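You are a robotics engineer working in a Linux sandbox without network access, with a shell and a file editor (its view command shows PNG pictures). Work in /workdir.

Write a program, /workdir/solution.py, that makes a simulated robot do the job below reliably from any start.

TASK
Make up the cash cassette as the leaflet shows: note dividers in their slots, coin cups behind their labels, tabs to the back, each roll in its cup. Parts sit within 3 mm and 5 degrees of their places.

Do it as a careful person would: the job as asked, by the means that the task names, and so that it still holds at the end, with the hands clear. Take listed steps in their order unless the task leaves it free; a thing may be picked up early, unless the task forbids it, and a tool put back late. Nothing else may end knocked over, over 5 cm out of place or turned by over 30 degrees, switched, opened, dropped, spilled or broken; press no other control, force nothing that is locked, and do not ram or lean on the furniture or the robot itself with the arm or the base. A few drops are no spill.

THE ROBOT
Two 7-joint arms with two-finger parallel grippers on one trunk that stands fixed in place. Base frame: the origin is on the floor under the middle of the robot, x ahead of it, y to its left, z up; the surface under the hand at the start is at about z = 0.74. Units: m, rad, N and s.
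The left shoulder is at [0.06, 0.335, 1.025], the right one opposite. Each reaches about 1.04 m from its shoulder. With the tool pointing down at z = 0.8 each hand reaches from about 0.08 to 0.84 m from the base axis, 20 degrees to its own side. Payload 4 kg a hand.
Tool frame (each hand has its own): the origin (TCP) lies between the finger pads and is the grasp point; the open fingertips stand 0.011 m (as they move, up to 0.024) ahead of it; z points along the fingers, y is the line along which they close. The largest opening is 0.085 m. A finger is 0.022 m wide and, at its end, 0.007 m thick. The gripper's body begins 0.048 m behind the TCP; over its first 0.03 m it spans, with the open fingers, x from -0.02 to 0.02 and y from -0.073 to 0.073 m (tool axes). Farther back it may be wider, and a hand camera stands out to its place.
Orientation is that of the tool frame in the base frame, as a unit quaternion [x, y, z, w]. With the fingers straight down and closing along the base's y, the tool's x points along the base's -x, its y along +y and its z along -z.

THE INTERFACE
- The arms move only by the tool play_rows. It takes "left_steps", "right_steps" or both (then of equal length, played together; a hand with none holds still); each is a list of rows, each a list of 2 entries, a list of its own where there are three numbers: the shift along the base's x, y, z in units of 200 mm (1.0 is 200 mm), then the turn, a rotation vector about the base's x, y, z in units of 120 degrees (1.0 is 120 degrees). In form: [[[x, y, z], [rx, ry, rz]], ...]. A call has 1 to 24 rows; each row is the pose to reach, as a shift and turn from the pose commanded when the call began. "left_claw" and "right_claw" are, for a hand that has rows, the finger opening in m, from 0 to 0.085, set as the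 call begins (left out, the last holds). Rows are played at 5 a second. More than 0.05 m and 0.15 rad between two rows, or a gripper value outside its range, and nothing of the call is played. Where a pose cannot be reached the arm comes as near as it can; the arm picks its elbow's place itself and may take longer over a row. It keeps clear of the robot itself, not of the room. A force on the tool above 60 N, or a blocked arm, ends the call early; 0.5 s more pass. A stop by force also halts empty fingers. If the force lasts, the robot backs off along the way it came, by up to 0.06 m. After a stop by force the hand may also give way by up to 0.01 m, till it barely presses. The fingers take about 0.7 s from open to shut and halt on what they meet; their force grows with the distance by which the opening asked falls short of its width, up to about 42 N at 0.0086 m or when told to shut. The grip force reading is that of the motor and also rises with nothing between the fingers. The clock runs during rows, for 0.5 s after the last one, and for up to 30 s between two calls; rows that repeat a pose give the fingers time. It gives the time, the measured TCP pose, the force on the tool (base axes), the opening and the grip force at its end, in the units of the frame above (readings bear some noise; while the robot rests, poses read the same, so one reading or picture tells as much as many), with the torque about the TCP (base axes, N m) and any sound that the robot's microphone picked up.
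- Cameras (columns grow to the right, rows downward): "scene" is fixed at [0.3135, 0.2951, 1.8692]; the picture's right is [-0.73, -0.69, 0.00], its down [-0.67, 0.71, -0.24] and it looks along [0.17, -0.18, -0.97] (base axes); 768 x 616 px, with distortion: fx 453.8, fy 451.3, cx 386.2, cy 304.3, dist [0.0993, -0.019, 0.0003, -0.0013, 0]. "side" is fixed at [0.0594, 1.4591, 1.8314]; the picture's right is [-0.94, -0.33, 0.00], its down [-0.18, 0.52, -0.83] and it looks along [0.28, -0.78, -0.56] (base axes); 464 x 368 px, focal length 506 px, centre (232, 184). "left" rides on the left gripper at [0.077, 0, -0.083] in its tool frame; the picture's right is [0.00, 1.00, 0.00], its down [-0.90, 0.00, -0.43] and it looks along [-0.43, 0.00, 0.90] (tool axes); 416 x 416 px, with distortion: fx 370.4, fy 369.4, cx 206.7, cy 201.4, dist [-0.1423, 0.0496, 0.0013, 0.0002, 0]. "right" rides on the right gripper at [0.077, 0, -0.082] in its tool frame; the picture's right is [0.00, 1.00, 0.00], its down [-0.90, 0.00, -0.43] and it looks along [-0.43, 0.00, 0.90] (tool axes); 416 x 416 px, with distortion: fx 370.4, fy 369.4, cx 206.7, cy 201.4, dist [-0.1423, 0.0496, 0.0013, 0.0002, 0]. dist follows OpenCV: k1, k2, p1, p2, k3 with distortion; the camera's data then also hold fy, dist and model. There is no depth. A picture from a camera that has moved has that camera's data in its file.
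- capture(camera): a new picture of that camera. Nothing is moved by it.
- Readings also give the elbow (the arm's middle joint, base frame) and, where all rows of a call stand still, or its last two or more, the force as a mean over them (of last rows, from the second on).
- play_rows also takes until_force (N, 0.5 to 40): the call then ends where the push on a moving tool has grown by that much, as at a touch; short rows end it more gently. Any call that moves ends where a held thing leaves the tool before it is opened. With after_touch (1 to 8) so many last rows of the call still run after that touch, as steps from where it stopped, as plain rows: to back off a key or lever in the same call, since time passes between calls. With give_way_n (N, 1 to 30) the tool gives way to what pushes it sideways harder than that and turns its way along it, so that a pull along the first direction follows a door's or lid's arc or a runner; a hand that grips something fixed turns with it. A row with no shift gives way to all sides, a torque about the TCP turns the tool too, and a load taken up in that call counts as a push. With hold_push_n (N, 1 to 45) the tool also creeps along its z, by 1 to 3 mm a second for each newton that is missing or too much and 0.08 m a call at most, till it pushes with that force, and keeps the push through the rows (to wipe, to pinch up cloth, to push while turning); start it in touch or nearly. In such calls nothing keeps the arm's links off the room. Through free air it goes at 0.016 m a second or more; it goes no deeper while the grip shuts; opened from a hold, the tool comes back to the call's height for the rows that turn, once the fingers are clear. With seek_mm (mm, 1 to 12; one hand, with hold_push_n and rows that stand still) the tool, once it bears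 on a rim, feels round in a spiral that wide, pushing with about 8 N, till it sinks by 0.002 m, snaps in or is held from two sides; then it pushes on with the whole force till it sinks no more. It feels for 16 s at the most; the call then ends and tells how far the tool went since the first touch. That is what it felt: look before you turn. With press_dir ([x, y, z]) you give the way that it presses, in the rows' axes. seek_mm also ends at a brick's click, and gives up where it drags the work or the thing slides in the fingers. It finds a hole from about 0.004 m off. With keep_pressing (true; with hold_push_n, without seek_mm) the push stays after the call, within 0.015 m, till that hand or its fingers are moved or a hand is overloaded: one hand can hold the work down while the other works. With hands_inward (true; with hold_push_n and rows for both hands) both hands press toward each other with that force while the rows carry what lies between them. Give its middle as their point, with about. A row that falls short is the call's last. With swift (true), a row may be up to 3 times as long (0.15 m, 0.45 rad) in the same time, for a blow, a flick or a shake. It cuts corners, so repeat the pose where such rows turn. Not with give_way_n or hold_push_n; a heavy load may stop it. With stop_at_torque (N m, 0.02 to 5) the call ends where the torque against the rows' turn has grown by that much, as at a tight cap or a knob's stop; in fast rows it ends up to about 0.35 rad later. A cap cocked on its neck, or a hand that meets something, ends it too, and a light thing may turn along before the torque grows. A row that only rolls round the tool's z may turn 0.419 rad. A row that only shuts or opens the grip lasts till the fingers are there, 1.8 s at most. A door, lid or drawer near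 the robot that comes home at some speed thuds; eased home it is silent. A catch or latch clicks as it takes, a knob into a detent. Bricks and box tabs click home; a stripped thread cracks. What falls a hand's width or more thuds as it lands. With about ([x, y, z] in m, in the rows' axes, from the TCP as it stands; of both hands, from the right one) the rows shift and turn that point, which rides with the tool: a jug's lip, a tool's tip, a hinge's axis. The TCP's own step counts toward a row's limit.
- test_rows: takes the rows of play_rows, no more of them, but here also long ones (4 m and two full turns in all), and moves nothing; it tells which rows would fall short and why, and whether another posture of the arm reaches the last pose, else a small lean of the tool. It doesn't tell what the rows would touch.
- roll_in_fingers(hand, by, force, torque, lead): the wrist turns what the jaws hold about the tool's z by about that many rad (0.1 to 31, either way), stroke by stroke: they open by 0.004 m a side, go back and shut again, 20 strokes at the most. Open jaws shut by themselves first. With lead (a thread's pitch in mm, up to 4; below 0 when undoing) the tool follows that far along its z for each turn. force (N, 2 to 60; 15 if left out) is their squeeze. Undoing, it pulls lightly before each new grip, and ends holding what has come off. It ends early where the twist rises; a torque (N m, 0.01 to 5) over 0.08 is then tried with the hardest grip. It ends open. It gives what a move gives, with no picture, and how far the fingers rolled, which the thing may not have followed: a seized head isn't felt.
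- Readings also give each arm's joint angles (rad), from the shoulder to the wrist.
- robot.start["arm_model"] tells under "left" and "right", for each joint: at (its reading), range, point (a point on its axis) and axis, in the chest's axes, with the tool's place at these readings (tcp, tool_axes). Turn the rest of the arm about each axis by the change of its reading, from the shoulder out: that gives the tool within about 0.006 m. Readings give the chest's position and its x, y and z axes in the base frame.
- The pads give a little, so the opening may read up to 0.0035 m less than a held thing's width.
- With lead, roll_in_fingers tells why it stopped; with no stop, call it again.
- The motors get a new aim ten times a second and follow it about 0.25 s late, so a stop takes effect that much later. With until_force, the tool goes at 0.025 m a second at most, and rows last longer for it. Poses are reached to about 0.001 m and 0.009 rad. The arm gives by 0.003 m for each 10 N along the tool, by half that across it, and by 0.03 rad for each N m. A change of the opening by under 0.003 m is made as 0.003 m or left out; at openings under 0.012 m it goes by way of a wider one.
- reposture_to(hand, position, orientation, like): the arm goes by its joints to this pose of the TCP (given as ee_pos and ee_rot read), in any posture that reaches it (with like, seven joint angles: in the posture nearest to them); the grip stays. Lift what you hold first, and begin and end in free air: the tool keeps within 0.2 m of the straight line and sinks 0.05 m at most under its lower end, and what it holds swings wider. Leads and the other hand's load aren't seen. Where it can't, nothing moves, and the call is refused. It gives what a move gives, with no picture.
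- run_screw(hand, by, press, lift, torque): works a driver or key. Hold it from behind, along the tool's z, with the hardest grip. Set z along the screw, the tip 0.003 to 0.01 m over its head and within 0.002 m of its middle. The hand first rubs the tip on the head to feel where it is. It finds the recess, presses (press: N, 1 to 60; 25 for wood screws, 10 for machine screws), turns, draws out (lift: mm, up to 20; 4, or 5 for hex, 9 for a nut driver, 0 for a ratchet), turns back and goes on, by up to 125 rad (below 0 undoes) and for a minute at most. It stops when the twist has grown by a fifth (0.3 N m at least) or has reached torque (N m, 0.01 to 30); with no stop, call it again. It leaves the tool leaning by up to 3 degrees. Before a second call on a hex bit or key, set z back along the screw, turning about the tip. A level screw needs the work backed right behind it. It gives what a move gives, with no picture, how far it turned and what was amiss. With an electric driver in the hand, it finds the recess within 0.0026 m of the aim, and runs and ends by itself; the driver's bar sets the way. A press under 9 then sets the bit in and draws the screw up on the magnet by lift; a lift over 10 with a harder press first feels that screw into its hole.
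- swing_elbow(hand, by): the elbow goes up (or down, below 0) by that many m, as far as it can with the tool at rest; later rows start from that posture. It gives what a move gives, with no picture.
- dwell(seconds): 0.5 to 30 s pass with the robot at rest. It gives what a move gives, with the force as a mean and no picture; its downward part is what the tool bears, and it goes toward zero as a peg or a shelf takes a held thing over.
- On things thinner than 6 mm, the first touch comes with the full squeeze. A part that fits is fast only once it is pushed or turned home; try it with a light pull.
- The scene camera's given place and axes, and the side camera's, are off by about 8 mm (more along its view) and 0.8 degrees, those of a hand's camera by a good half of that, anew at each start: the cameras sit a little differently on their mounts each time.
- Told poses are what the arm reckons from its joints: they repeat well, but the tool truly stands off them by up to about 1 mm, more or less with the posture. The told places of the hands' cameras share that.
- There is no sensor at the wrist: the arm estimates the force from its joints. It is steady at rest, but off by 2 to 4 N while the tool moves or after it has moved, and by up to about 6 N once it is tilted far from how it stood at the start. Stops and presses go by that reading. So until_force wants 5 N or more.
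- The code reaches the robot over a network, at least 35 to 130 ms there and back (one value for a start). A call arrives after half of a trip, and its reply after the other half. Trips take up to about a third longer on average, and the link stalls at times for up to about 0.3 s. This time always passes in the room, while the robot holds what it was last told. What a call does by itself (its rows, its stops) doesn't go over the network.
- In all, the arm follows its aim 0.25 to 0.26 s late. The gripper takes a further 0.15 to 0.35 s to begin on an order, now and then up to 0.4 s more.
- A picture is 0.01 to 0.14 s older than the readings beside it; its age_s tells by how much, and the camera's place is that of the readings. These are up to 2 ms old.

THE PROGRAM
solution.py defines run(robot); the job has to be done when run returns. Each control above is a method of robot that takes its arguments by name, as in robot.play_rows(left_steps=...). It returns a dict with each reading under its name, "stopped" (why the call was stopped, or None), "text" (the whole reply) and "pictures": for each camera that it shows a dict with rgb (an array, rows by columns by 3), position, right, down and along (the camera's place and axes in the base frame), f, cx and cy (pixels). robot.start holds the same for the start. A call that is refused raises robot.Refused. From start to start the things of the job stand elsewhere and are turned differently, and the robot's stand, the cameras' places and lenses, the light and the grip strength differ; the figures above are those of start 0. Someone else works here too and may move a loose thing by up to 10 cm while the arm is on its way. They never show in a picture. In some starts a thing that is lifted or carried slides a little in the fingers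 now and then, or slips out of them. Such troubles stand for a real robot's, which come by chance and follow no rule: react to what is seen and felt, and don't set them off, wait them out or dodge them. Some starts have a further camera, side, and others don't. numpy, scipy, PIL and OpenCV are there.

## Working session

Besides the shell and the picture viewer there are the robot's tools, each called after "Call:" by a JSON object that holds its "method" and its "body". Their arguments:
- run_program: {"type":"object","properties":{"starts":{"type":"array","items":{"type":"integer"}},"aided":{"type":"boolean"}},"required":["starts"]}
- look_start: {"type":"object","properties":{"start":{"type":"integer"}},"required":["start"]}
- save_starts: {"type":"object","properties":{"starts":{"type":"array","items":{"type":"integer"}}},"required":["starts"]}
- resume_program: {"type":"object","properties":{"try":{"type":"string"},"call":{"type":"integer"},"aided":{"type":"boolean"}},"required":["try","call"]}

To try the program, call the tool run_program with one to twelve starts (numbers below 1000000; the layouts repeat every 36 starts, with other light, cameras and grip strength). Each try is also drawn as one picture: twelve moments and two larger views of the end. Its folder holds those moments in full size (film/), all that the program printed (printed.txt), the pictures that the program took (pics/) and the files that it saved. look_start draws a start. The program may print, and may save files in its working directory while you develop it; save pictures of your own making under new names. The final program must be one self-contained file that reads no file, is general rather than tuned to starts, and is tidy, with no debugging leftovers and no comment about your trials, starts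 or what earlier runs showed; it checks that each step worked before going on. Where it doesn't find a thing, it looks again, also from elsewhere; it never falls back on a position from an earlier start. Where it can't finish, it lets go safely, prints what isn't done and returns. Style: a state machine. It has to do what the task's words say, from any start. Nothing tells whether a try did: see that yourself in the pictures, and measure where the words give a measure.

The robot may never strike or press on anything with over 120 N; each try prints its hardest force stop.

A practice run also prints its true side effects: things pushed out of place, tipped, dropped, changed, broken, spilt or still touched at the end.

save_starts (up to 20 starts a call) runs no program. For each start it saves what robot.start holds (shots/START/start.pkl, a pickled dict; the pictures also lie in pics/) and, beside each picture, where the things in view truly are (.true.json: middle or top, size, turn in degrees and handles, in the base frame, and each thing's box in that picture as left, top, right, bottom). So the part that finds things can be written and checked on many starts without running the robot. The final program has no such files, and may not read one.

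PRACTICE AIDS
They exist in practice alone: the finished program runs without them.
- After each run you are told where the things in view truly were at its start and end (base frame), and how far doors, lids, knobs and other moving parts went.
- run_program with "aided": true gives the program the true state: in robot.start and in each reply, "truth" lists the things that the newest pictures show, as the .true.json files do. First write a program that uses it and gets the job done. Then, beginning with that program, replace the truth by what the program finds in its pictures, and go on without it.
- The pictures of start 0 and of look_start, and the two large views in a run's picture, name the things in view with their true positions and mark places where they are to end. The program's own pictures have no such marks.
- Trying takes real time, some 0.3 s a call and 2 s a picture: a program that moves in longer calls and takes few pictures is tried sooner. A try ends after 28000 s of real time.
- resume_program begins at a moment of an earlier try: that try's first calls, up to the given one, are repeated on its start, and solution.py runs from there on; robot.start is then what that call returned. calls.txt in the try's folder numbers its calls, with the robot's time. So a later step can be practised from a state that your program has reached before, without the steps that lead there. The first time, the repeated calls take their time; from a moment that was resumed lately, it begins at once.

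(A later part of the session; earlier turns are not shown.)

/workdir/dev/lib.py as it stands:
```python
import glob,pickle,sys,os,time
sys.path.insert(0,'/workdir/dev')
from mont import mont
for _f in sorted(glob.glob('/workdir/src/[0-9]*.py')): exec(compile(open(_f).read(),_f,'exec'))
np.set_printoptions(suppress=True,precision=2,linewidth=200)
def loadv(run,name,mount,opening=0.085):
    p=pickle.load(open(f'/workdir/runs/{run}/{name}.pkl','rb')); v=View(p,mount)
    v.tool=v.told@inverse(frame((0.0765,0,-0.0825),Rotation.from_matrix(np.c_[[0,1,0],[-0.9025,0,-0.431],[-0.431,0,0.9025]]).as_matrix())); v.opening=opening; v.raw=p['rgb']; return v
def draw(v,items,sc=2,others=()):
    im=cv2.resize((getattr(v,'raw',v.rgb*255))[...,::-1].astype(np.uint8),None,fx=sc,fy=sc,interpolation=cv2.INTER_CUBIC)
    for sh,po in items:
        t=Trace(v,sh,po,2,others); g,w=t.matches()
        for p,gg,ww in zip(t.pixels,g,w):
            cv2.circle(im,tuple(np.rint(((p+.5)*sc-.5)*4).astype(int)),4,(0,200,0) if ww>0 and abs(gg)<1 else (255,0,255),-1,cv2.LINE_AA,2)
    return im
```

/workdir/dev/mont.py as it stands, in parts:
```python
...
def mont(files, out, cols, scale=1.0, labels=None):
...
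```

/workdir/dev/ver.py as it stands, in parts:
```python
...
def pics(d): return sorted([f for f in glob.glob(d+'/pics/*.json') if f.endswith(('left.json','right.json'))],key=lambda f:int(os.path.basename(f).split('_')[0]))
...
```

View /workdir/view/b.png

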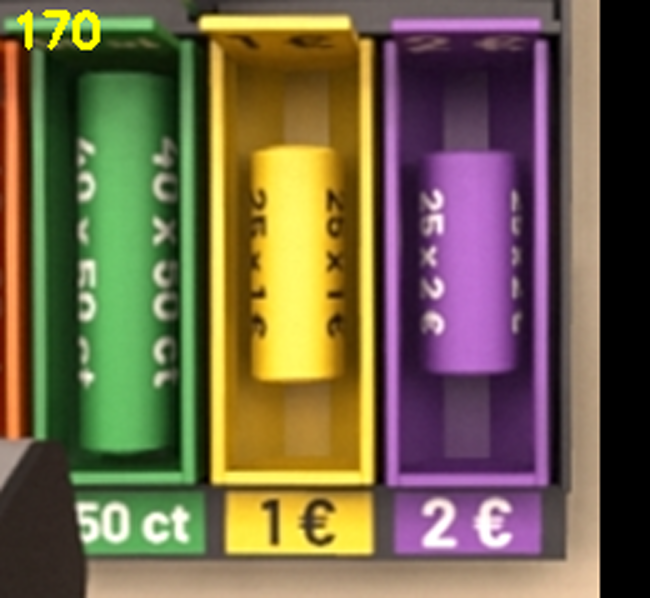

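View /workdir/view/a.png

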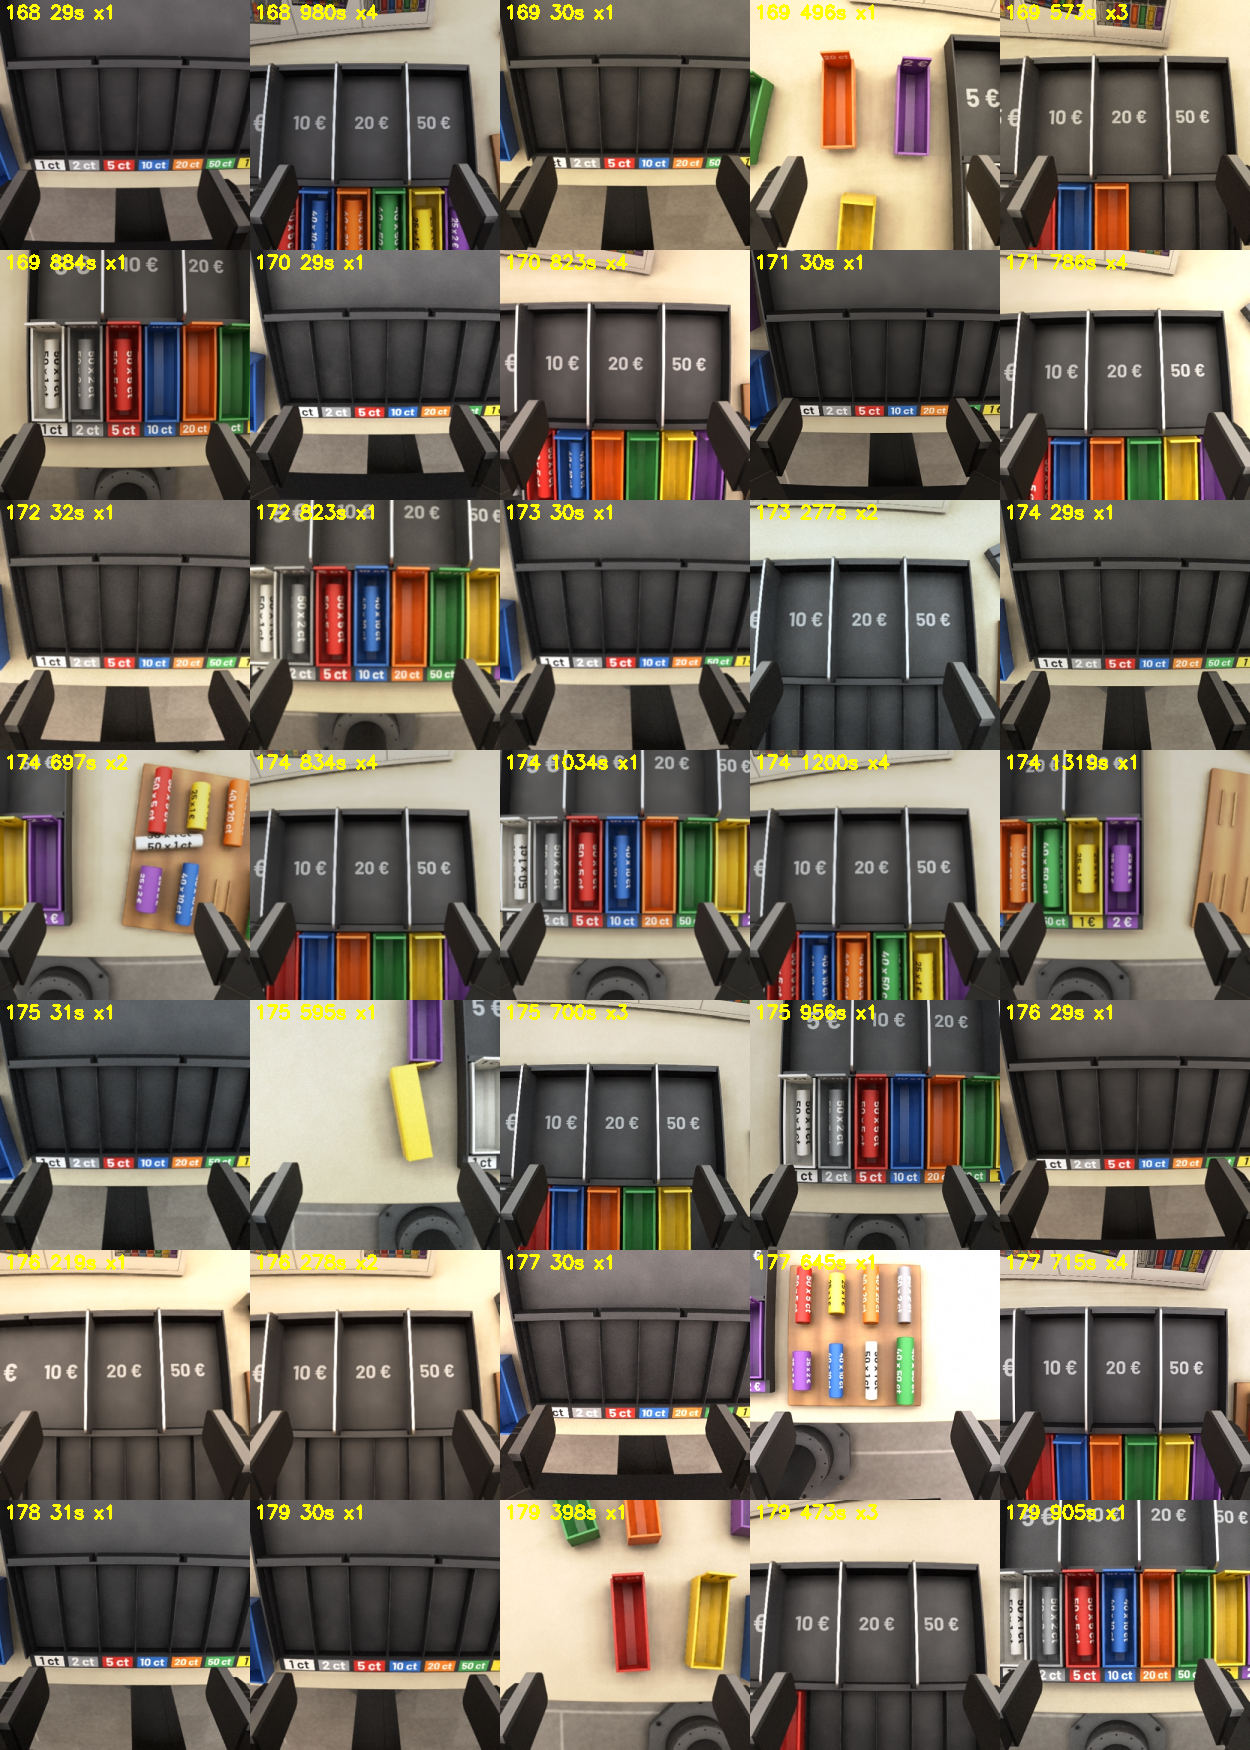

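```bash
cd /workdir/runs; for d in 045_start*; do echo "== $d: $(cat $d/printed.txt | head -c 300)"; done; ls 045_start169; head -c 600 045_start169/calls.txt; grep -n -i "thud\|left the tool\|leaves\|slip" 045_start*/calls.txt | cut -c1-200 | head -30
```

```text
== 045_start168: The cassette is made up.
== 045_start169: The cassette is made up.
== 045_start170: The cassette is made up.
== 045_start171: The cassette is made up.
== 045_start172: The cassette is made up.
== 045_start173: The cassette is made up.
== 045_start174: The cassette is made up.
== 045_start175: The cassette is made up.
== 045_start176: The cassette is made up.
== 045_start177: The cassette is made up.
== 045_start178: The cassette is made up.
== 045_start179: The cassette is made up.
calls.txt
film
film.png
pics
printed.txt
solution.py
1 0.1 s capture
2 0.2 s capture
3 7.3 s reposture_to
4 14.9 s reposture_to
5 19.0 s play_rows
6 19.1 s capture
7 30.1 s play_rows
8 30.3 s capture
9 33.5 s play_rows
10 33.6 s capture
11 37.6 s play_rows
12 37.7 s capture
13 41.9 s play_rows
14 42.0 s capture
15 44.0 s play_rows
16 44.1 s capture
17 52.0 s play_rows
18 52.1 s capture
19 54.0 s play_rows
20 54.1 s capture
21 60.0 s play_rows
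22 60.1 s capture
23 74.6 s play_rows
24 78.6 s play_rows
25 78.8 s capture
26 90.7 s play_rows
27 90.8 s capture
28 94.0 s play_rows
29 94.1 s capture
30 98.1 s play_rows
31 98.2 s capture
32 102.4 s play_
```

```bash
cd /workdir; grep -n "class \|^def \|    def " solution.py | sed -n 95,220p | cut -c1-110; grep -n -i "review\|mishap\|upset" solution.py | head -30
```

```text
835:    def _call(self, control, **arguments):
842:    def _play(self, poses, start, claw=None, **options):
850:    def leg(self, start, goal, pace, turning=0.125):
865:    def move(self, *goals, pace=FAST, **options):
884:    def feel(self, *goals, pace=SLOW, force=TOUCH):
888:    def set_fingers(self, opening):
891:    def straighten(self, pose):
897:    def is_twisted(self):
921:def both_ways(*values):
930:class Grasp:
938:    def spare(self):
943:def pinches(tip, closing, width, opening, cost=0.0, approach=-UP, pitches=PITCHES, grope=0.0):
952:class Thing:
966:    def __init__(self, name, shape, paint, seat):
976:    def colour(self):
981:    def twins(self, pose):
985:    def rivals(self, pose):
989:    def variants(self, pose):
993:    def guesses(self, views):
996:    def fit(self, views, poses, span, others, guesses=1, play=0.0):
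1002:    def proven(self, views, fit, others):
1006:    def has_own_print(self, views, pose, others=()):
1009:    def is_laid_out(self, view, pose):
1013:    def routes(self, goal):
1017:    def entry(self, attempt):
1021:    def stroke(self, way):
1025:    def tint(self, views, pose):
1028:    def foot(self, pose):
1031:    def middle(self, pose):
1034:    def crest(self):
1039:    def off_seat(self):
1046:    def may_show_in(self, views):
1053:    def is_home(self):
1057:class Divider(Thing):
1064:    def __init__(self, name, seat):
1067:    def rivals(self, pose):
1070:    def variants(self, pose):
1076:    def grasps(self):
1080:    def rare_grasps(self):
1095:    def entry(self, attempt):
1103:class Cup(Thing):
1109:    def __init__(self, coin, seat):
1112:    def twins(self, pose):
1115:    def rivals(self, pose):
1118:    def grasps(self):
1124:    def rare_grasps(self):
1136:class Roll(Thing):
1141:    def __init__(self, coin, cup):
1149:    def twins(self, pose):
1154:    def guesses(self, views):
1157:    def proven(self, views, fit, others):
1161:    def has_own_print(self, views, pose, others=()):
1165:    def is_laid_out(self, view, pose):
1169:    def routes(self, goal):
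1177:    def stroke(self, way):
1182:    def way_to_middle(self):
1187:    def wants_centring(self):
1190:    def grasps(self):
1195:    def rare_grasps(self):
1216:def on_table(pose):
1220:def loaded_rack(slots):
1224:class Scene:
1225:    def __init__(self, cassette, bays):
1238:    def _leaflet_at(self, ahead, aside, angle):
1241:    def find_leaflet(self, views):
1246:        def mismatch(place, coarse=False):
1264:    def parts(self, *without):
1272:    def bulk(self, *without, leaflet=True):
1278:    def _sight_cassette(self, views, span=NUDGE):
1281:    def move_cassette(self, pose):
1288:    def confirm_cassette(self, views):
1295:    def seek_cassette(self, views):
1306:    def follow_cassette(self, close, wide):
1321:    def update(self, view, things):
1341:    def _sightings(self, view, thing):
1350:    def survey(self, views, wanted):
1362:    def _examine(self, views, thing):
1379:    def settle(self, thing):
1389:    def _follow(self, views, thing):
1395:    def _polish(self, views, thing, poses):
1401:    def _discover(self, views, thing):
1413:    def _is_likely(self, views, thing, fit, strictness=1.0):
1422:    def is_covered(self, thing, pose):
1427:    def _may_be_hidden(self, thing):
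1430:    def is_on_table(self, pose, margin=0.0):
1433:    def _is_vacant(self, thing, pose):
1440:    def move_rack(self, pose):
1446:    def _sight_rack(self, views, pose):
1453:    def follow_rack(self, view):
1467:def cassette_sightings(view):
1477:def find_cassette(view):
1482:def white_of(view, cassette):
1489:def read_labels(views, cassette):
1518:class Plan:
1527:    def tool(self):
1531:def grasping_boxes(grasp):
1535:def release_height(bulk, boxes, tool, most, sweep=UP * HOVER):
1546:def lifting_strain(arm, thing, pose, grasp):
1553:def leaving_cost(arm, thing, grasp, bulk):
1561:def approached(plan, thing, bulk):
1572:def takings(arm, thing, pose, grasps):
1581:def plan_move(arm, thing, pose, grasps, bulk):
1598:def meeting(giver, taker, holds, spot, bulk):
1616:def plan_relay(giver, taker, thing, grasps, scene):
1641:def plan_recovery(arms, thing, scene):
1651:class Drag:
1660:    def repeats(self, other):
1664:def shut_hands(arms, thing, spot, step):
1673:def easiest_drag(options):
1680:def plan_drag(arms, thing, way, bulk, bearing=1.5 * MM):
1693:def plan_nudge(arms, thing, way, bulk):
1712:def plan_centring(arm, roll, bulk):
1729:def free_ways(thing, pose, lengths, scene):
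1742:def plan_freeing(arms, thing, scene):
1747:    def frees(way):
1767:def at_height(pose, height):
1771:def at_least(pose, height):
1775:def round_leaflet(arm, scene, start, end):
1784:def plan_route(arm, scene, thing, grip, routes):
1808:class Shove:
1815:def arc(rack, length, angle):
1821:def plan_shove(arm, bulk, poses, opening, spot, depth, pitches):
1832:def plan_unracking(arm, divider, pose, grasps, bulk):
1838:def plan_pull(arm, scene):
1843:    def beyond_reach(rack):
1865:def rack_astray(scene, rack):
1370:        upset = (thing.missing or thing.stray or thing.seated
1372:        if upset and not thing.missing:
1375:        thing.stray = upset and not thing.seated
1898:    REVIEW = auto()
1924:        self.mishap = False           # a load has slid or fallen, and may have upset what is seated
1984:        self.mishap |= moved
1994:        self.mishap = False
2069:        self.mishap |= not (seen and near(fit.pose, thing.pose, 8 * MM, 8 * DEG))
2106:        if self.mishap and last.seated:
2107:            return State.REVIEW
2331:        thing.missing = thing.stray = self.mishap = True
2359:    def on_review(self):
```

```bash
cd /workdir; sed -n 1880,2388p solution.py
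```

```text
# ---------------------------------------------------------------- the state machine

class State(Enum):
    SET_UP = auto()
    CHOOSE = auto()
    FIND = auto()
    HUNT = auto()
    PLAN = auto()
    PULL_RACK = auto()
    DRAG = auto()
    GRASP = auto()
    CARRY = auto()
    HAND_OVER = auto()
    ALIGN = auto()
    LOWER = auto()
    SET_DOWN = auto()
    CHECK = auto()
    SEEK_CASSETTE = auto()
    REVIEW = auto()
    RETURN_RACK = auto()
    INSPECT = auto()
    FINISH = auto()
    DONE = auto()


MOST_TRIES = 16
SIDESTEPS = np.array([0, 0, 0.7, -0.7, 1.4, -1.4]) * MM  # for each attempt at a seat
CASSETTE_SPOTS = [(0.58, 0.0), (0.5, 0.15), (0.5, -0.15), (0.66, 0.0)]
CALIBRATION_VIEWS = [  # x and y of the spot on the cassette, distance, spin, pitch
    (-0.08, 0.06, 0.28, 70, 0), (-0.08, 0.06, 0.26, 0, 0), (-0.08, 0.06, 0.28, -100, 0),
    (-0.08, -0.06, 0.22, 0, 30), (0.04, 0.06, 0.26, 0, 30)]
SEARCH_SPOTS = {"left": [(0.0, 0.36), (0.12, 0.36), (-0.08, 0.5), (0.1, 0.55), (-0.08, 0.25), (0.0, 0.05)],
                "right": [(-0.04, -0.32), (0.17, -0.31), (-0.06, -0.47), (0.12, -0.48), (0.05, -0.22), (0.0, -0.05)]}
HUNT_SPOTS = list(itertools.product((-0.07, 0.07, 0.2), np.arange(-4, 5) * 0.15))


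class Job:
    def __init__(self, robot):
        readings = dict(robot.start)
        self.arms = {name: Arm(robot, name, readings) for name in ("left", "right")}
        self.arm = self.arms["right"]
        self.scene = self.thing = self.plan = self.shove = self.drag = None
        self.views = []               # in which the thing was last found
        self.grip = None              # the tool's pose in the frame of the thing that it holds
        self.mishap = False           # a load has slid or fallen, and may have upset what is seated
        self.blocked = self.inspections = self.pushes = 0

    def run(self):
        state = State.SET_UP
        while state is not State.DONE:
            state = getattr(self, "on_" + state.name.lower())()

    # ------------------------------------------------------------ moving and looking

    def other(self, arm):
        return self.arms["left" if arm.name == "right" else "right"]

    def travel(self, arm, goal, height=CLEAR_HEIGHT, **options):
        """Go up, across and down, round the front of the leaflet."""
        start, end = at_least(arm.pose, height), at_least(goal, height)
        detour = round_leaflet(arm, self.scene, start, end) if self.scene else []
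        return arm.move(start, *detour, end, goal, **options)

    def park(self, arm):
        if apart(arm.pose, arm.rest)[0] > 0.02:
            self.travel(arm, arm.rest)
        if arm.is_twisted():
            arm.straighten(arm.rest)

    def use(self, arm):
        self.park(self.other(arm))
        self.arm = arm

    def look_at(self, arm, target, distance, slant=(0, 5), spin=0):
        """A picture from about that far, the line of sight turned from plumb by so many degrees about x and y."""
        bulk = Bulk([self.scene.leaflet, (hand_boxes(WIDE), self.other(arm).pose)])
        options = [(abs(aside) / 15 + abs(ahead) / 25 + abs(more) / 60 + farther / 0.05,
                    arm.viewpoint(target, distance + farther, turn(*np.add(slant, (aside, -ahead)) * DEG)
                                  @ attitude((spin + more) * DEG, PLUMB)))
                   for aside, ahead, more, farther in itertools.product(
                       (0, 10, -10), range(-20, 41, 10), (0, 30, -30), (0, 0.05, 0.12))]
        poses = [pose for _, pose in sorted(options, key=lambda option: option[0] + arm.strain(option[1]))]
        pose = next((pose for pose in poses if bulk.room(
            hand_boxes(WIDE), raised(pose, -0.03), UP * 0.09, enough=0.02) > 0.015), poses[0])
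        if not near(arm.pose, pose, 0.01, 3 * DEG):
            self.travel(arm, pose, claw=WIDE)
        view = arm.look()
        view.cover(hand_boxes(self.other(arm).opening), self.other(arm).pose)
        return view

    def survey(self, thing, spot, distance=0.27):
        """Look at a spot from three sides, for the thing and whatever else lies there."""
        aside = spot[1] - self.scene.middle[1, 3]
        self.use(self.other(self.arm) if aside * self.arm.side < -0.12 else self.arm)
        self.views = [self.look_at(self.arm, np.r_[spot[:2], TABLE + 0.025], distance, slant)
                      for slant in ((-21, 12), (0, -20), (21, 12))]
        if not self.scene.confirm_cassette(self.views):
            self.seek_cassette(self.arm)
        return self.scene.survey(self.views, thing)

    def seek_cassette(self, arm):
        """Look at the whole cassette; True where it has been moved."""
        moved = self.scene.seek_cassette([self.look_at(arm, carry(self.scene.cassette, (0, y, 0.02)), 0.46)
                                          for y in both_ways(0.06)])
        self.mishap |= moved
        return moved

    def look_over(self):
        """Look once more at all that has been seated; True where it all still is."""
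        seated = unseen = [thing for thing in self.scene.things if thing.seated]
        while unseen:
            group = [thing.seat[:3, 3] for thing in unseen if apart(thing.seat, unseen[0].seat)[0] < 0.135]
            seen = self.survey(unseen[0], np.mean(group, 0), 0.29)
            unseen = [thing for thing in unseen if thing not in seen]
        self.mishap = False
        return all(thing.seated for thing in seated)

    def search(self, arm, things, distance=0.43):
        """Look over the table from one spot after another until none of the things is missing."""
        for x, y in SEARCH_SPOTS[arm.name]:
            if any(thing.missing for thing in things):
                self.use(arm)
                self.scene.update(self.look_at(arm, carry(self.scene.middle, (x, y, 0.02)), distance), things)

    def calibrate_camera(self, arm):
        """Find the cassette, and by views of it how the hand's camera sits; gives its pose and its labels."""
        for x, y in CASSETTE_SPOTS:
            self.travel(arm, arm.viewpoint(np.array([x, y, TABLE + 0.02]), 0.46, attitude(0, PLUMB)), claw=WIDE)
            views = [arm.look()]
            cassette = find_cassette(views[0])
            if cassette is None:
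                continue
            cassette = on_table(cassette)
            for x, y, distance, spin, pitch in CALIBRATION_VIEWS:
                spot = carry(cassette, (x, y * arm.side, 0.02))
                self.travel(arm, arm.viewpoint(spot, distance, attitude(spin * DEG * arm.side, pitch * DEG)))
                views.append(arm.look())
            span = np.array([20 * MM, 20 * MM, 10 * MM, 0, 0, 1.5 * DEG])
            fits = [locate([view], CASSETTE, cassette, span, slack=FREE) for view in views]
            for _ in range(2):
                cassette = calibrate(views, [fit.pose for fit in fits])
                fits = [refine([view], CASSETTE, cassette, FREE) for view in views]
            qualities = [refine(views, CASSETTE, cassette @ slip, SNUG / 10).quality
                         for slip in [np.eye(4), *WHOLE_BAYS]]
            if qualities[0] > max(0.55, *qualities[1:]):
                arm.mount.white = white_of(views[0], cassette)
                return cassette, read_labels(views, cassette)
            arm.mount = Mount()
        return None, None

    def look_for_leaflet(self, arm):
        for sides, slant in (((0.1, -0.02), 45), ((0.2, 0.1), 35), ((-0.02, -0.14), 35)):
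            if self.scene.find_leaflet([self.look_at(arm, carry(self.scene.middle, (0.34, y, 0.17)), 0.52, (0, -slant))
                                        for y in sides]):
                return

    def look_at_seat(self, aside=0):
        """A picture from the working hand, and one from the side; none where the cassette isn't in its place."""
        helper = self.other(self.arm)
        side = self.look_at(helper, np.r_[self.thing.seat[:2, 3], TABLE + 0.065], 0.31 + 0.07 * aside,
                            (-47 * helper.side, -15 * aside), 90 * helper.side)
        views = [self.arm.look(), side]
        return views if self.scene.follow_cassette(*views) else []

    # ------------------------------------------------------------ holding

    def holds(self, plan=None):
        plan = plan or self.plan
        return max(plan.grasp.width - 5 * MM, 0.8 * MM) < plan.arm.opening < plan.grasp.width + 3 * MM

    def measure_grip(self, views, looseness=1):
        """See where the thing sits in the fingers; it slides in the plane of the pads, and mostly downward."""
        thing, across = self.thing, np.abs(self.grip[:3, 1]) > 0.7
        span = np.r_[10 * MM * ~across, 10 * DEG * across]
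        play = np.r_[1.5 * MM * across, 0.8 * DEG * ~across] * looseness
        thing.pose = self.arm.pose @ inverse(self.grip)
        skews = both_ways(0, 8, 16, 24) if self.plan.grasp.grope else [0]
        poses = [thing.pose @ turn(x=skew * DEG) for skew in skews]
        others = self.scene.parts(thing)
        outline = thing.fit(views, poses, span, others, 3, play)
        fit = thing.proven(views, outline, others)
        if fit.quality < 0.7:
            taken = self.arm.pose @ inverse(self.plan.grasp.pose)
            searches = [([raised(taken, -sag * MM)], span) for sag in (0, 12, 24)]
            searches.append(([raised(pose, -10 * MM) for pose in poses], span * 2.5))
            far = max((thing.proven(views, thing.fit(views, *where, others, 5, play), others) for where in searches),
                      key=Fit.merit)
            fit = far if far.quality > max(fit.quality + 0.05, 0.65) else fit
        seen = fit.quality > 0.5 or (outline.quality > 0.65 and near(outline.pose, thing.pose, 3 * MM, 3 * DEG))
        self.mishap |= not (seen and near(fit.pose, thing.pose, 8 * MM, 8 * DEG))
        if seen:
            thing.pose, self.grip = fit.pose, inverse(fit.pose) @ self.arm.pose
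        return seen

    def let_go(self, back=UP * 0.02):
        self.arm.set_fingers(self.plan.grasp.opening)
        clear = frame(back) @ self.arm.pose
        self.arm.move(clear, at_least(clear, CLEAR_HEIGHT + 0.02), pace=STEADY)

    # ------------------------------------------------------------ the states

    def on_set_up(self):
        for arm in self.arms.values():
            arm.straighten(arm.rest)
        for arm in self.arms.values():
            self.use(arm)
            cassette, bays = self.calibrate_camera(arm)
            if cassette is None:
                return State.FINISH
            if not self.scene:
                self.scene = Scene(cassette, bays)
                self.look_for_leaflet(arm)
            arm.offset = (self.scene.middle - cassette)[:3, 3]
            self.search(arm, [thing for thing in self.scene.things if thing.hand == arm.name])
        return State.CHOOSE

    def on_choose(self):
        """Take the things in the leaflet's order; one that can't be got at waits for the others of its kind."""
        last = self.thing
        if isinstance(last, Roll) and last.wants_centring():
            last.centrings += 1
            self.drag = plan_centring(self.arms[last.hand], last, self.scene.bulk(last))
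            return State.DRAG if self.drag else State.CHOOSE
        undone = [thing for thing in self.scene.things if not thing.seated]
        if not undone or any(thing.tries >= MOST_TRIES for thing in undone):
            return State.RETURN_RACK
        if self.mishap and last.seated:
            return State.REVIEW
        due = [thing for thing in undone if type(thing) is type(undone[0])]
        self.thing = min(due, key=lambda thing: thing.postponed)
        self.thing.tries += 1
        return State.HUNT if self.thing.stray else State.FIND

    def on_find(self):
        """Look for a thing that is expected to rest as it was laid out."""
        scene, thing, arm = self.scene, self.thing, self.arms[self.thing.hand]
        for distance in (0.43, 0.43, 0.33):
            self.search(arm, [thing], distance)
            if not thing.missing:
                self.use(arm)
                self.views = [self.look_at(arm, thing.middle(thing.pose), 0.24)]
                scene.update(self.views[0], [other for other in scene.things if not other.seated
                                             and (other.pose is None or apart(other.pose, thing.pose)[0] < 0.2)])
            if not thing.missing:
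                return State.PLAN
        return State.HUNT

    def on_hunt(self):
        """Look for a thing that may lie anyhow: where it was last seen, round there, then everywhere."""
        scene, thing = self.scene, self.thing
        scene.racked.pop(thing, None)
        thing.stray = True
        looks = [(carry(scene.middle, (x, y, 0)), 0.3) for x, y in HUNT_SPOTS]
        if thing.pose is not None:
            last = thing.middle(thing.pose)
            looks = [(last, 0.27), (last, 0.36)] + sorted(looks, key=lambda look: np.linalg.norm(look[0] - last))
        for spot, distance in looks:
            self.survey(thing, spot, distance)
            if not thing.missing and (distance > 0.27 or np.linalg.norm((thing.middle(thing.pose) - spot)[:2]) > 0.06):
                thing.missing = not thing.vain_hunts  # at first, a sighting from afar earns no trust
                self.survey(thing, thing.middle(thing.pose))
            if not thing.missing:
                return State.CHOOSE if thing.seated else State.PLAN
        thing.tries += MOST_TRIES // 3
        thing.postponed += thing.vain_hunts
        thing.vain_hunts += 1
        return State.CHOOSE

    def on_plan(self):
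        scene, thing, arms = self.scene, self.thing, [self.arm, self.other(self.arm)]
        if not scene.is_covered(thing, thing.seat):
            planner = plan_unracking if thing in scene.racked else plan_move
            grasps = [*thing.grasps()]
            self.plan = None if thing.stray else planner(self.arm, thing, thing.pose, grasps, scene.bulk(thing))
            if not self.plan and thing in scene.racked:
                self.shove = plan_pull(self.arm, scene)
                if self.shove:
                    return State.PULL_RACK
            self.plan = self.plan or plan_recovery(arms, thing, scene)
            if self.plan:
                thing.pose = self.plan.pose
                return State.GRASP
            self.drag = None if thing in scene.racked else plan_freeing(arms, thing, scene)
            if self.drag:
                return State.DRAG
        thing.postponed += 1
        return State.CHOOSE

    def drive_rack(self, shove):
        start = shove.path[0]
        self.travel(self.arm, raised(start, HOVER), claw=shove.opening)
        if self.arm.feel(raised(start, 8 * MM)):
            self.arm.feel(start, pace=CREEP)
        short = self.arm.pose[2, 3] - start[2, 3]
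        if short < 4 * MM:
            self.arm.feel(*(raised(tool, short) for tool in shove.path[1:]), force=15.0)
        self.scene.move_rack(on_table(self.arm.pose @ inverse(shove.path[-1]) @ shove.end))
        back = self.arm.pose @ inverse(shove.path[1]) @ start
        self.arm.move(back, at_least(back, CLEAR_HEIGHT), pace=STEADY)
        self.scene.follow_rack(self.look_at(self.arm, self.scene.rack[:3, 3], 0.27))

    def on_pull_rack(self):
        self.drive_rack(self.shove)
        return State.CHOOSE

    def on_drag(self):
        thing, drag = self.thing, self.drag
        arm, tool = drag.arm, drag.tool
        self.use(arm)
        thing.drags.append(drag)
        above = self.travel(arm, raised(tool, HOVER), CLEAR_HEIGHT + 0.06, claw=drag.opening)
        if above and arm.feel(raised(tool, 5 * MM)):
            free = arm.feel(raised(tool, -drag.grope), pace=CREEP)
            start = raised(arm.pose, -drag.bearing) if drag.bearing else tool if free else raised(arm.pose, 0.5 * MM)
            arm.move(start, pace=CREEP)
            end = frame(drag.stroke + unit(drag.stroke) * MM) @ start
            arm.feel(end, pace=CREEP, force=15.0 if drag.bearing else TOUCH)
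            if not drag.bearing:
                arm.move(frame(-unit(drag.stroke) * 4 * MM) @ arm.pose, pace=CREEP)
        arm.move(raised(arm.pose, 5 * MM), at_least(arm.pose, CLEAR_HEIGHT + 0.02), pace=STEADY)
        if thing.seated:
            arm.set_fingers(WIDE)
            return State.CHECK
        thing.stray = True
        return State.CHOOSE

    def look_again(self):
        """From just above the thing, correct its pose; False where it doesn't lie as it was thought to."""
        scene, thing, last = self.scene, self.thing, self.arm.look()
        shape, poses, others, span = thing.shape, thing.rivals(thing.pose), scene.parts(thing), FLAT * 0.3
        if thing.stray:
            poses, span = [thing.pose], FREE * thing.freedom * 0.15
        if thing in scene.racked:
            shape, poses, others = RACK, [scene.rack], scene.parts(RACK)
        fits = [locate([*self.views, last], shape, pose, span, others) for pose in poses]
        fit = max(fits, key=lambda fit: fit.quality)
        if refine([last], shape, fit.pose, SNUG / 2, others).quality < 0.45 - 0.04 * (thing.tries - 1):
            return False
        thing.pose = fit.pose @ inverse(poses[0]) @ thing.pose
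        if thing.stray:
            scene.settle(thing)
        return fit is fits[0]

    def on_grasp(self):
        thing, plan = self.thing, self.plan
        arm, grasp = plan.arm, plan.grasp
        self.use(arm)
        if not self.travel(arm, frame(plan.back) @ plan.tool, CLEAR_HEIGHT + 0.06 * thing.stray, claw=grasp.opening):
            thing.misgrasps.append(plan.tool)
            return State.CHOOSE
        if not self.look_again():
            return State.CHOOSE
        tool = thing.pose @ grasp.pose
        if arm.feel(frame(plan.back * 0.8) @ tool, tool) or apart(arm.pose, tool)[0] < grasp.spare:
            if grasp.grope:
                arm.feel(tool @ shift(z=grasp.grope), pace=CREEP)
            arm.set_fingers(0.0)
            if self.holds():
                self.grip, self.blocked = inverse(thing.pose) @ arm.pose, 0
                return State.CARRY
            if arm.opening < MM:
                thing.blanks.append(thing.middle(thing.pose))
        self.let_go(plan.back)
        thing.misgrasps.append(tool)
        thing.stray = thing.stray or len(thing.misgrasps) > 1 + (thing in self.scene.racked)
        return State.CHOOSE

    def on_carry(self):
        arm, thing, relay = self.arm, self.thing, self.plan.relay
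        route = plan_route(arm, self.scene, thing, self.grip, [[relay.pose]] if relay else thing.routes(thing.seat))
        if relay:
            route.append(relay.pose @ self.grip)
        self.scene.racked.pop(thing, None)
        if arm.feel(raised(arm.pose, 0.02), force=20.0) and arm.move(*route, pace=STEADY, swift=True) and self.holds():
            return State.HAND_OVER if relay else State.ALIGN
        if self.holds():
            thing.misgrasps.append(self.plan.tool)
        return State.SET_DOWN

    def on_hand_over(self):
        giver, thing, relay = self.arm, self.thing, self.plan.relay
        taker, hover = relay.arm, shift(z=-HOVER)
        self.travel(taker, relay.tool @ hover @ hover, claw=relay.grasp.opening)
        for _ in range(5):
            views = [giver.look(), taker.look()]
            for view, arm in zip(views, (taker, giver)):
                view.cover(hand_boxes(arm.opening), arm.pose)
            if not (self.holds() and self.measure_grip(views, 3)):
                break
            tool = thing.pose @ relay.grasp.pose
            if near(taker.pose, tool @ hover, 6 * MM, 5 * DEG) and taker.feel(tool @ hover, tool):
                taker.set_fingers(0.0)
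                if self.holds(relay):
                    self.let_go((thing.pose @ inverse(self.plan.pose))[:3, :3] @ self.plan.back * 1.5)
                    self.use(taker)
                    self.plan, self.grip = relay, relay.grasp.pose
                    return State.CARRY
                taker.set_fingers(relay.grasp.opening)
            taker.move(tool @ hover, pace=STEADY)
        taker.move(taker.pose @ hover, pace=STEADY)
        self.use(giver)
        return State.SET_DOWN

    def way_in(self):
        """The tool's poses from above the seat down to where the thing is let go."""
        thing = self.thing
        height = release_height(self.scene.bulk(thing), grasping_boxes(self.plan.grasp), thing.seat @ self.grip, 0.1)
        height = np.clip(height, 0.5 * MM, thing.drop + 6 * MM)
        steps = thing.entry(self.blocked)
        return [thing.seat @ shift(y=SIDESTEPS[self.blocked]) @ step @ self.grip
                for step in (at_least(steps[0], height + 3 * MM), *steps[1:], shift(*steps[-1][:2, 3], height))]

    def on_align(self):
        arm = self.arm
        for look in range(4):
            views = self.look_at_seat(look // 2)
            if not self.holds():
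                return State.SET_DOWN
            if not views:
                continue
            seen = self.measure_grip(views)
            mouth = self.way_in()[0]
            if np.linalg.norm((mouth - arm.pose)[:2, 3]) > 0.05:
                return State.CARRY
            there = near(arm.pose, mouth, 2 * MM, 2 * DEG)
            arm.feel(at_least(arm.pose, mouth[2, 3]), at_least(mouth, arm.pose[2, 3]), mouth)
            if there and seen:
                break
        return State.LOWER if views else State.SEEK_CASSETTE

    def on_lower(self):
        arm, (mouth, *steps, last) = self.arm, self.way_in()
        if self.holds() and (not steps or (arm.feel(steps[0], pace=CREEP) and arm.move(*steps[1:], pace=CREEP))):
            arm.feel(last, pace=CREEP * 1.5)
        if not self.holds():
            return State.SET_DOWN
        if arm.pose[2, 3] < max(last[2, 3] + 3 * MM, (self.thing.seat @ self.grip)[2, 3] + 11 * MM):
            self.let_go()
            return State.CHECK
        self.blocked += 1
        if self.blocked == len(SIDESTEPS):
            return State.SET_DOWN
        arm.move(at_least(arm.pose, mouth[2, 3] + 8 * MM), pace=SLOW)
        return State.ALIGN

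    def on_set_down(self):
        """The thing has slipped out, or can't be brought farther: then it is lowered till it rests."""
        arm, thing = self.arm, self.thing
        if self.holds():
            arm.feel(raised(arm.pose, TABLE - thing.foot(arm.pose @ inverse(self.grip))))
        thing.pose = arm.pose @ inverse(self.grip)
        thing.missing = thing.stray = self.mishap = True
        self.let_go()
        return State.CHOOSE

    def on_check(self):
        thing = self.thing
        thing.pose, thing.stray, thing.seated = thing.seat, False, False
        views = self.look_at_seat() or self.look_at_seat(1)
        if not views:
            return State.SEEK_CASSETTE
        fit = thing.fit(views, thing.rivals(thing.seat), thing.play, self.scene.parts(thing), 1, SNUG / 2)
        fit = thing.proven(views, fit, self.scene.parts(thing))
        if fit.quality > 0.75 and thing.tint(views, fit.pose) > thing.coloured / 2:
            thing.pose = fit.pose
            thing.seated = thing.is_home()
        return State.CHOOSE if thing.seated else State.HUNT

    def on_seek_cassette(self):
        """With the working hand aside, look at the whole cassette; if it hasn't moved, it only showed badly."""
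        scene, arm = self.scene, self.arm
        aside = shift(y=scene.cassette[1, 3] + 0.33 * arm.side - arm.pose[1, 3])
        self.travel(arm, aside @ at_least(arm.pose, CLEAR_HEIGHT + 0.05), CLEAR_HEIGHT + 0.05, pace=STEADY)
        if not self.seek_cassette(self.other(arm)):
            scene.plain -= 0.1
        self.use(arm)
        self.thing.pose = arm.pose @ inverse(self.grip) if self.holds() else self.thing.seat
        return State.CARRY if self.holds() else State.HUNT

    def on_review(self):
        self.look_over()
        return State.CHOOSE

    def on_return_rack(self):
        scene = self.scene
        if scene.rack is None or self.pushes == 3 or rack_astray(scene, scene.rack) < 0.5:
            return State.INSPECT
        self.pushes += 1
        self.use(self.arms["right"])
        scene.follow_rack(self.look_at(self.arm, scene.rack[:3, 3], 0.27))
        shove = plan_push(self.arm, scene)
        if shove:
            self.drive_rack(shove)
        return State.RETURN_RACK

    def on_inspect(self):
        self.inspections += 1
        return State.FINISH if self.look_over() or self.inspections == 3 else State.CHOOSE

    def on_finish(self):
        for arm in (self.arm, self.other(self.arm)):
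            self.park(arm)
        undone = [thing.name for thing in self.scene.things if not thing.seated] if self.scene else ["everything"]
        print("Not done: " + ", ".join(undone) if undone else "The cassette is made up.")
        return State.DONE


def run(robot):
    Job(robot).run()
```

```bash
cd /workdir/dev; export OMP_NUM_THREADS=1; cat > before.py <<'E'
from ver import *
ims=[];L=[]
for a in sys.argv[2:]:
    s,t=a.split(':'); d='../runs/%s_start%s'%(sys.argv[1],s)
    F=pics(d); T=[float(l.split()[1]) for l in open(d+'/calls.txt') if 'capture' in l]; T=[0]*(len(F)-len(T))+T
    i=int(np.argmin(np.abs(np.array(T)-float(t))))
    for j in (i-3,i-2,i-1,i,i+1):
        ims.append(cv2.imread(F[j][:-4]+'png')); L.append('%s %ds'%(s,T[j]))
mont(ims,'/workdir/view/a.png',5,.55,L)
E
python3 before.py 045 169:496.4 176:219.9 177:645.7 179:398.3
```

```text
(no output)
```

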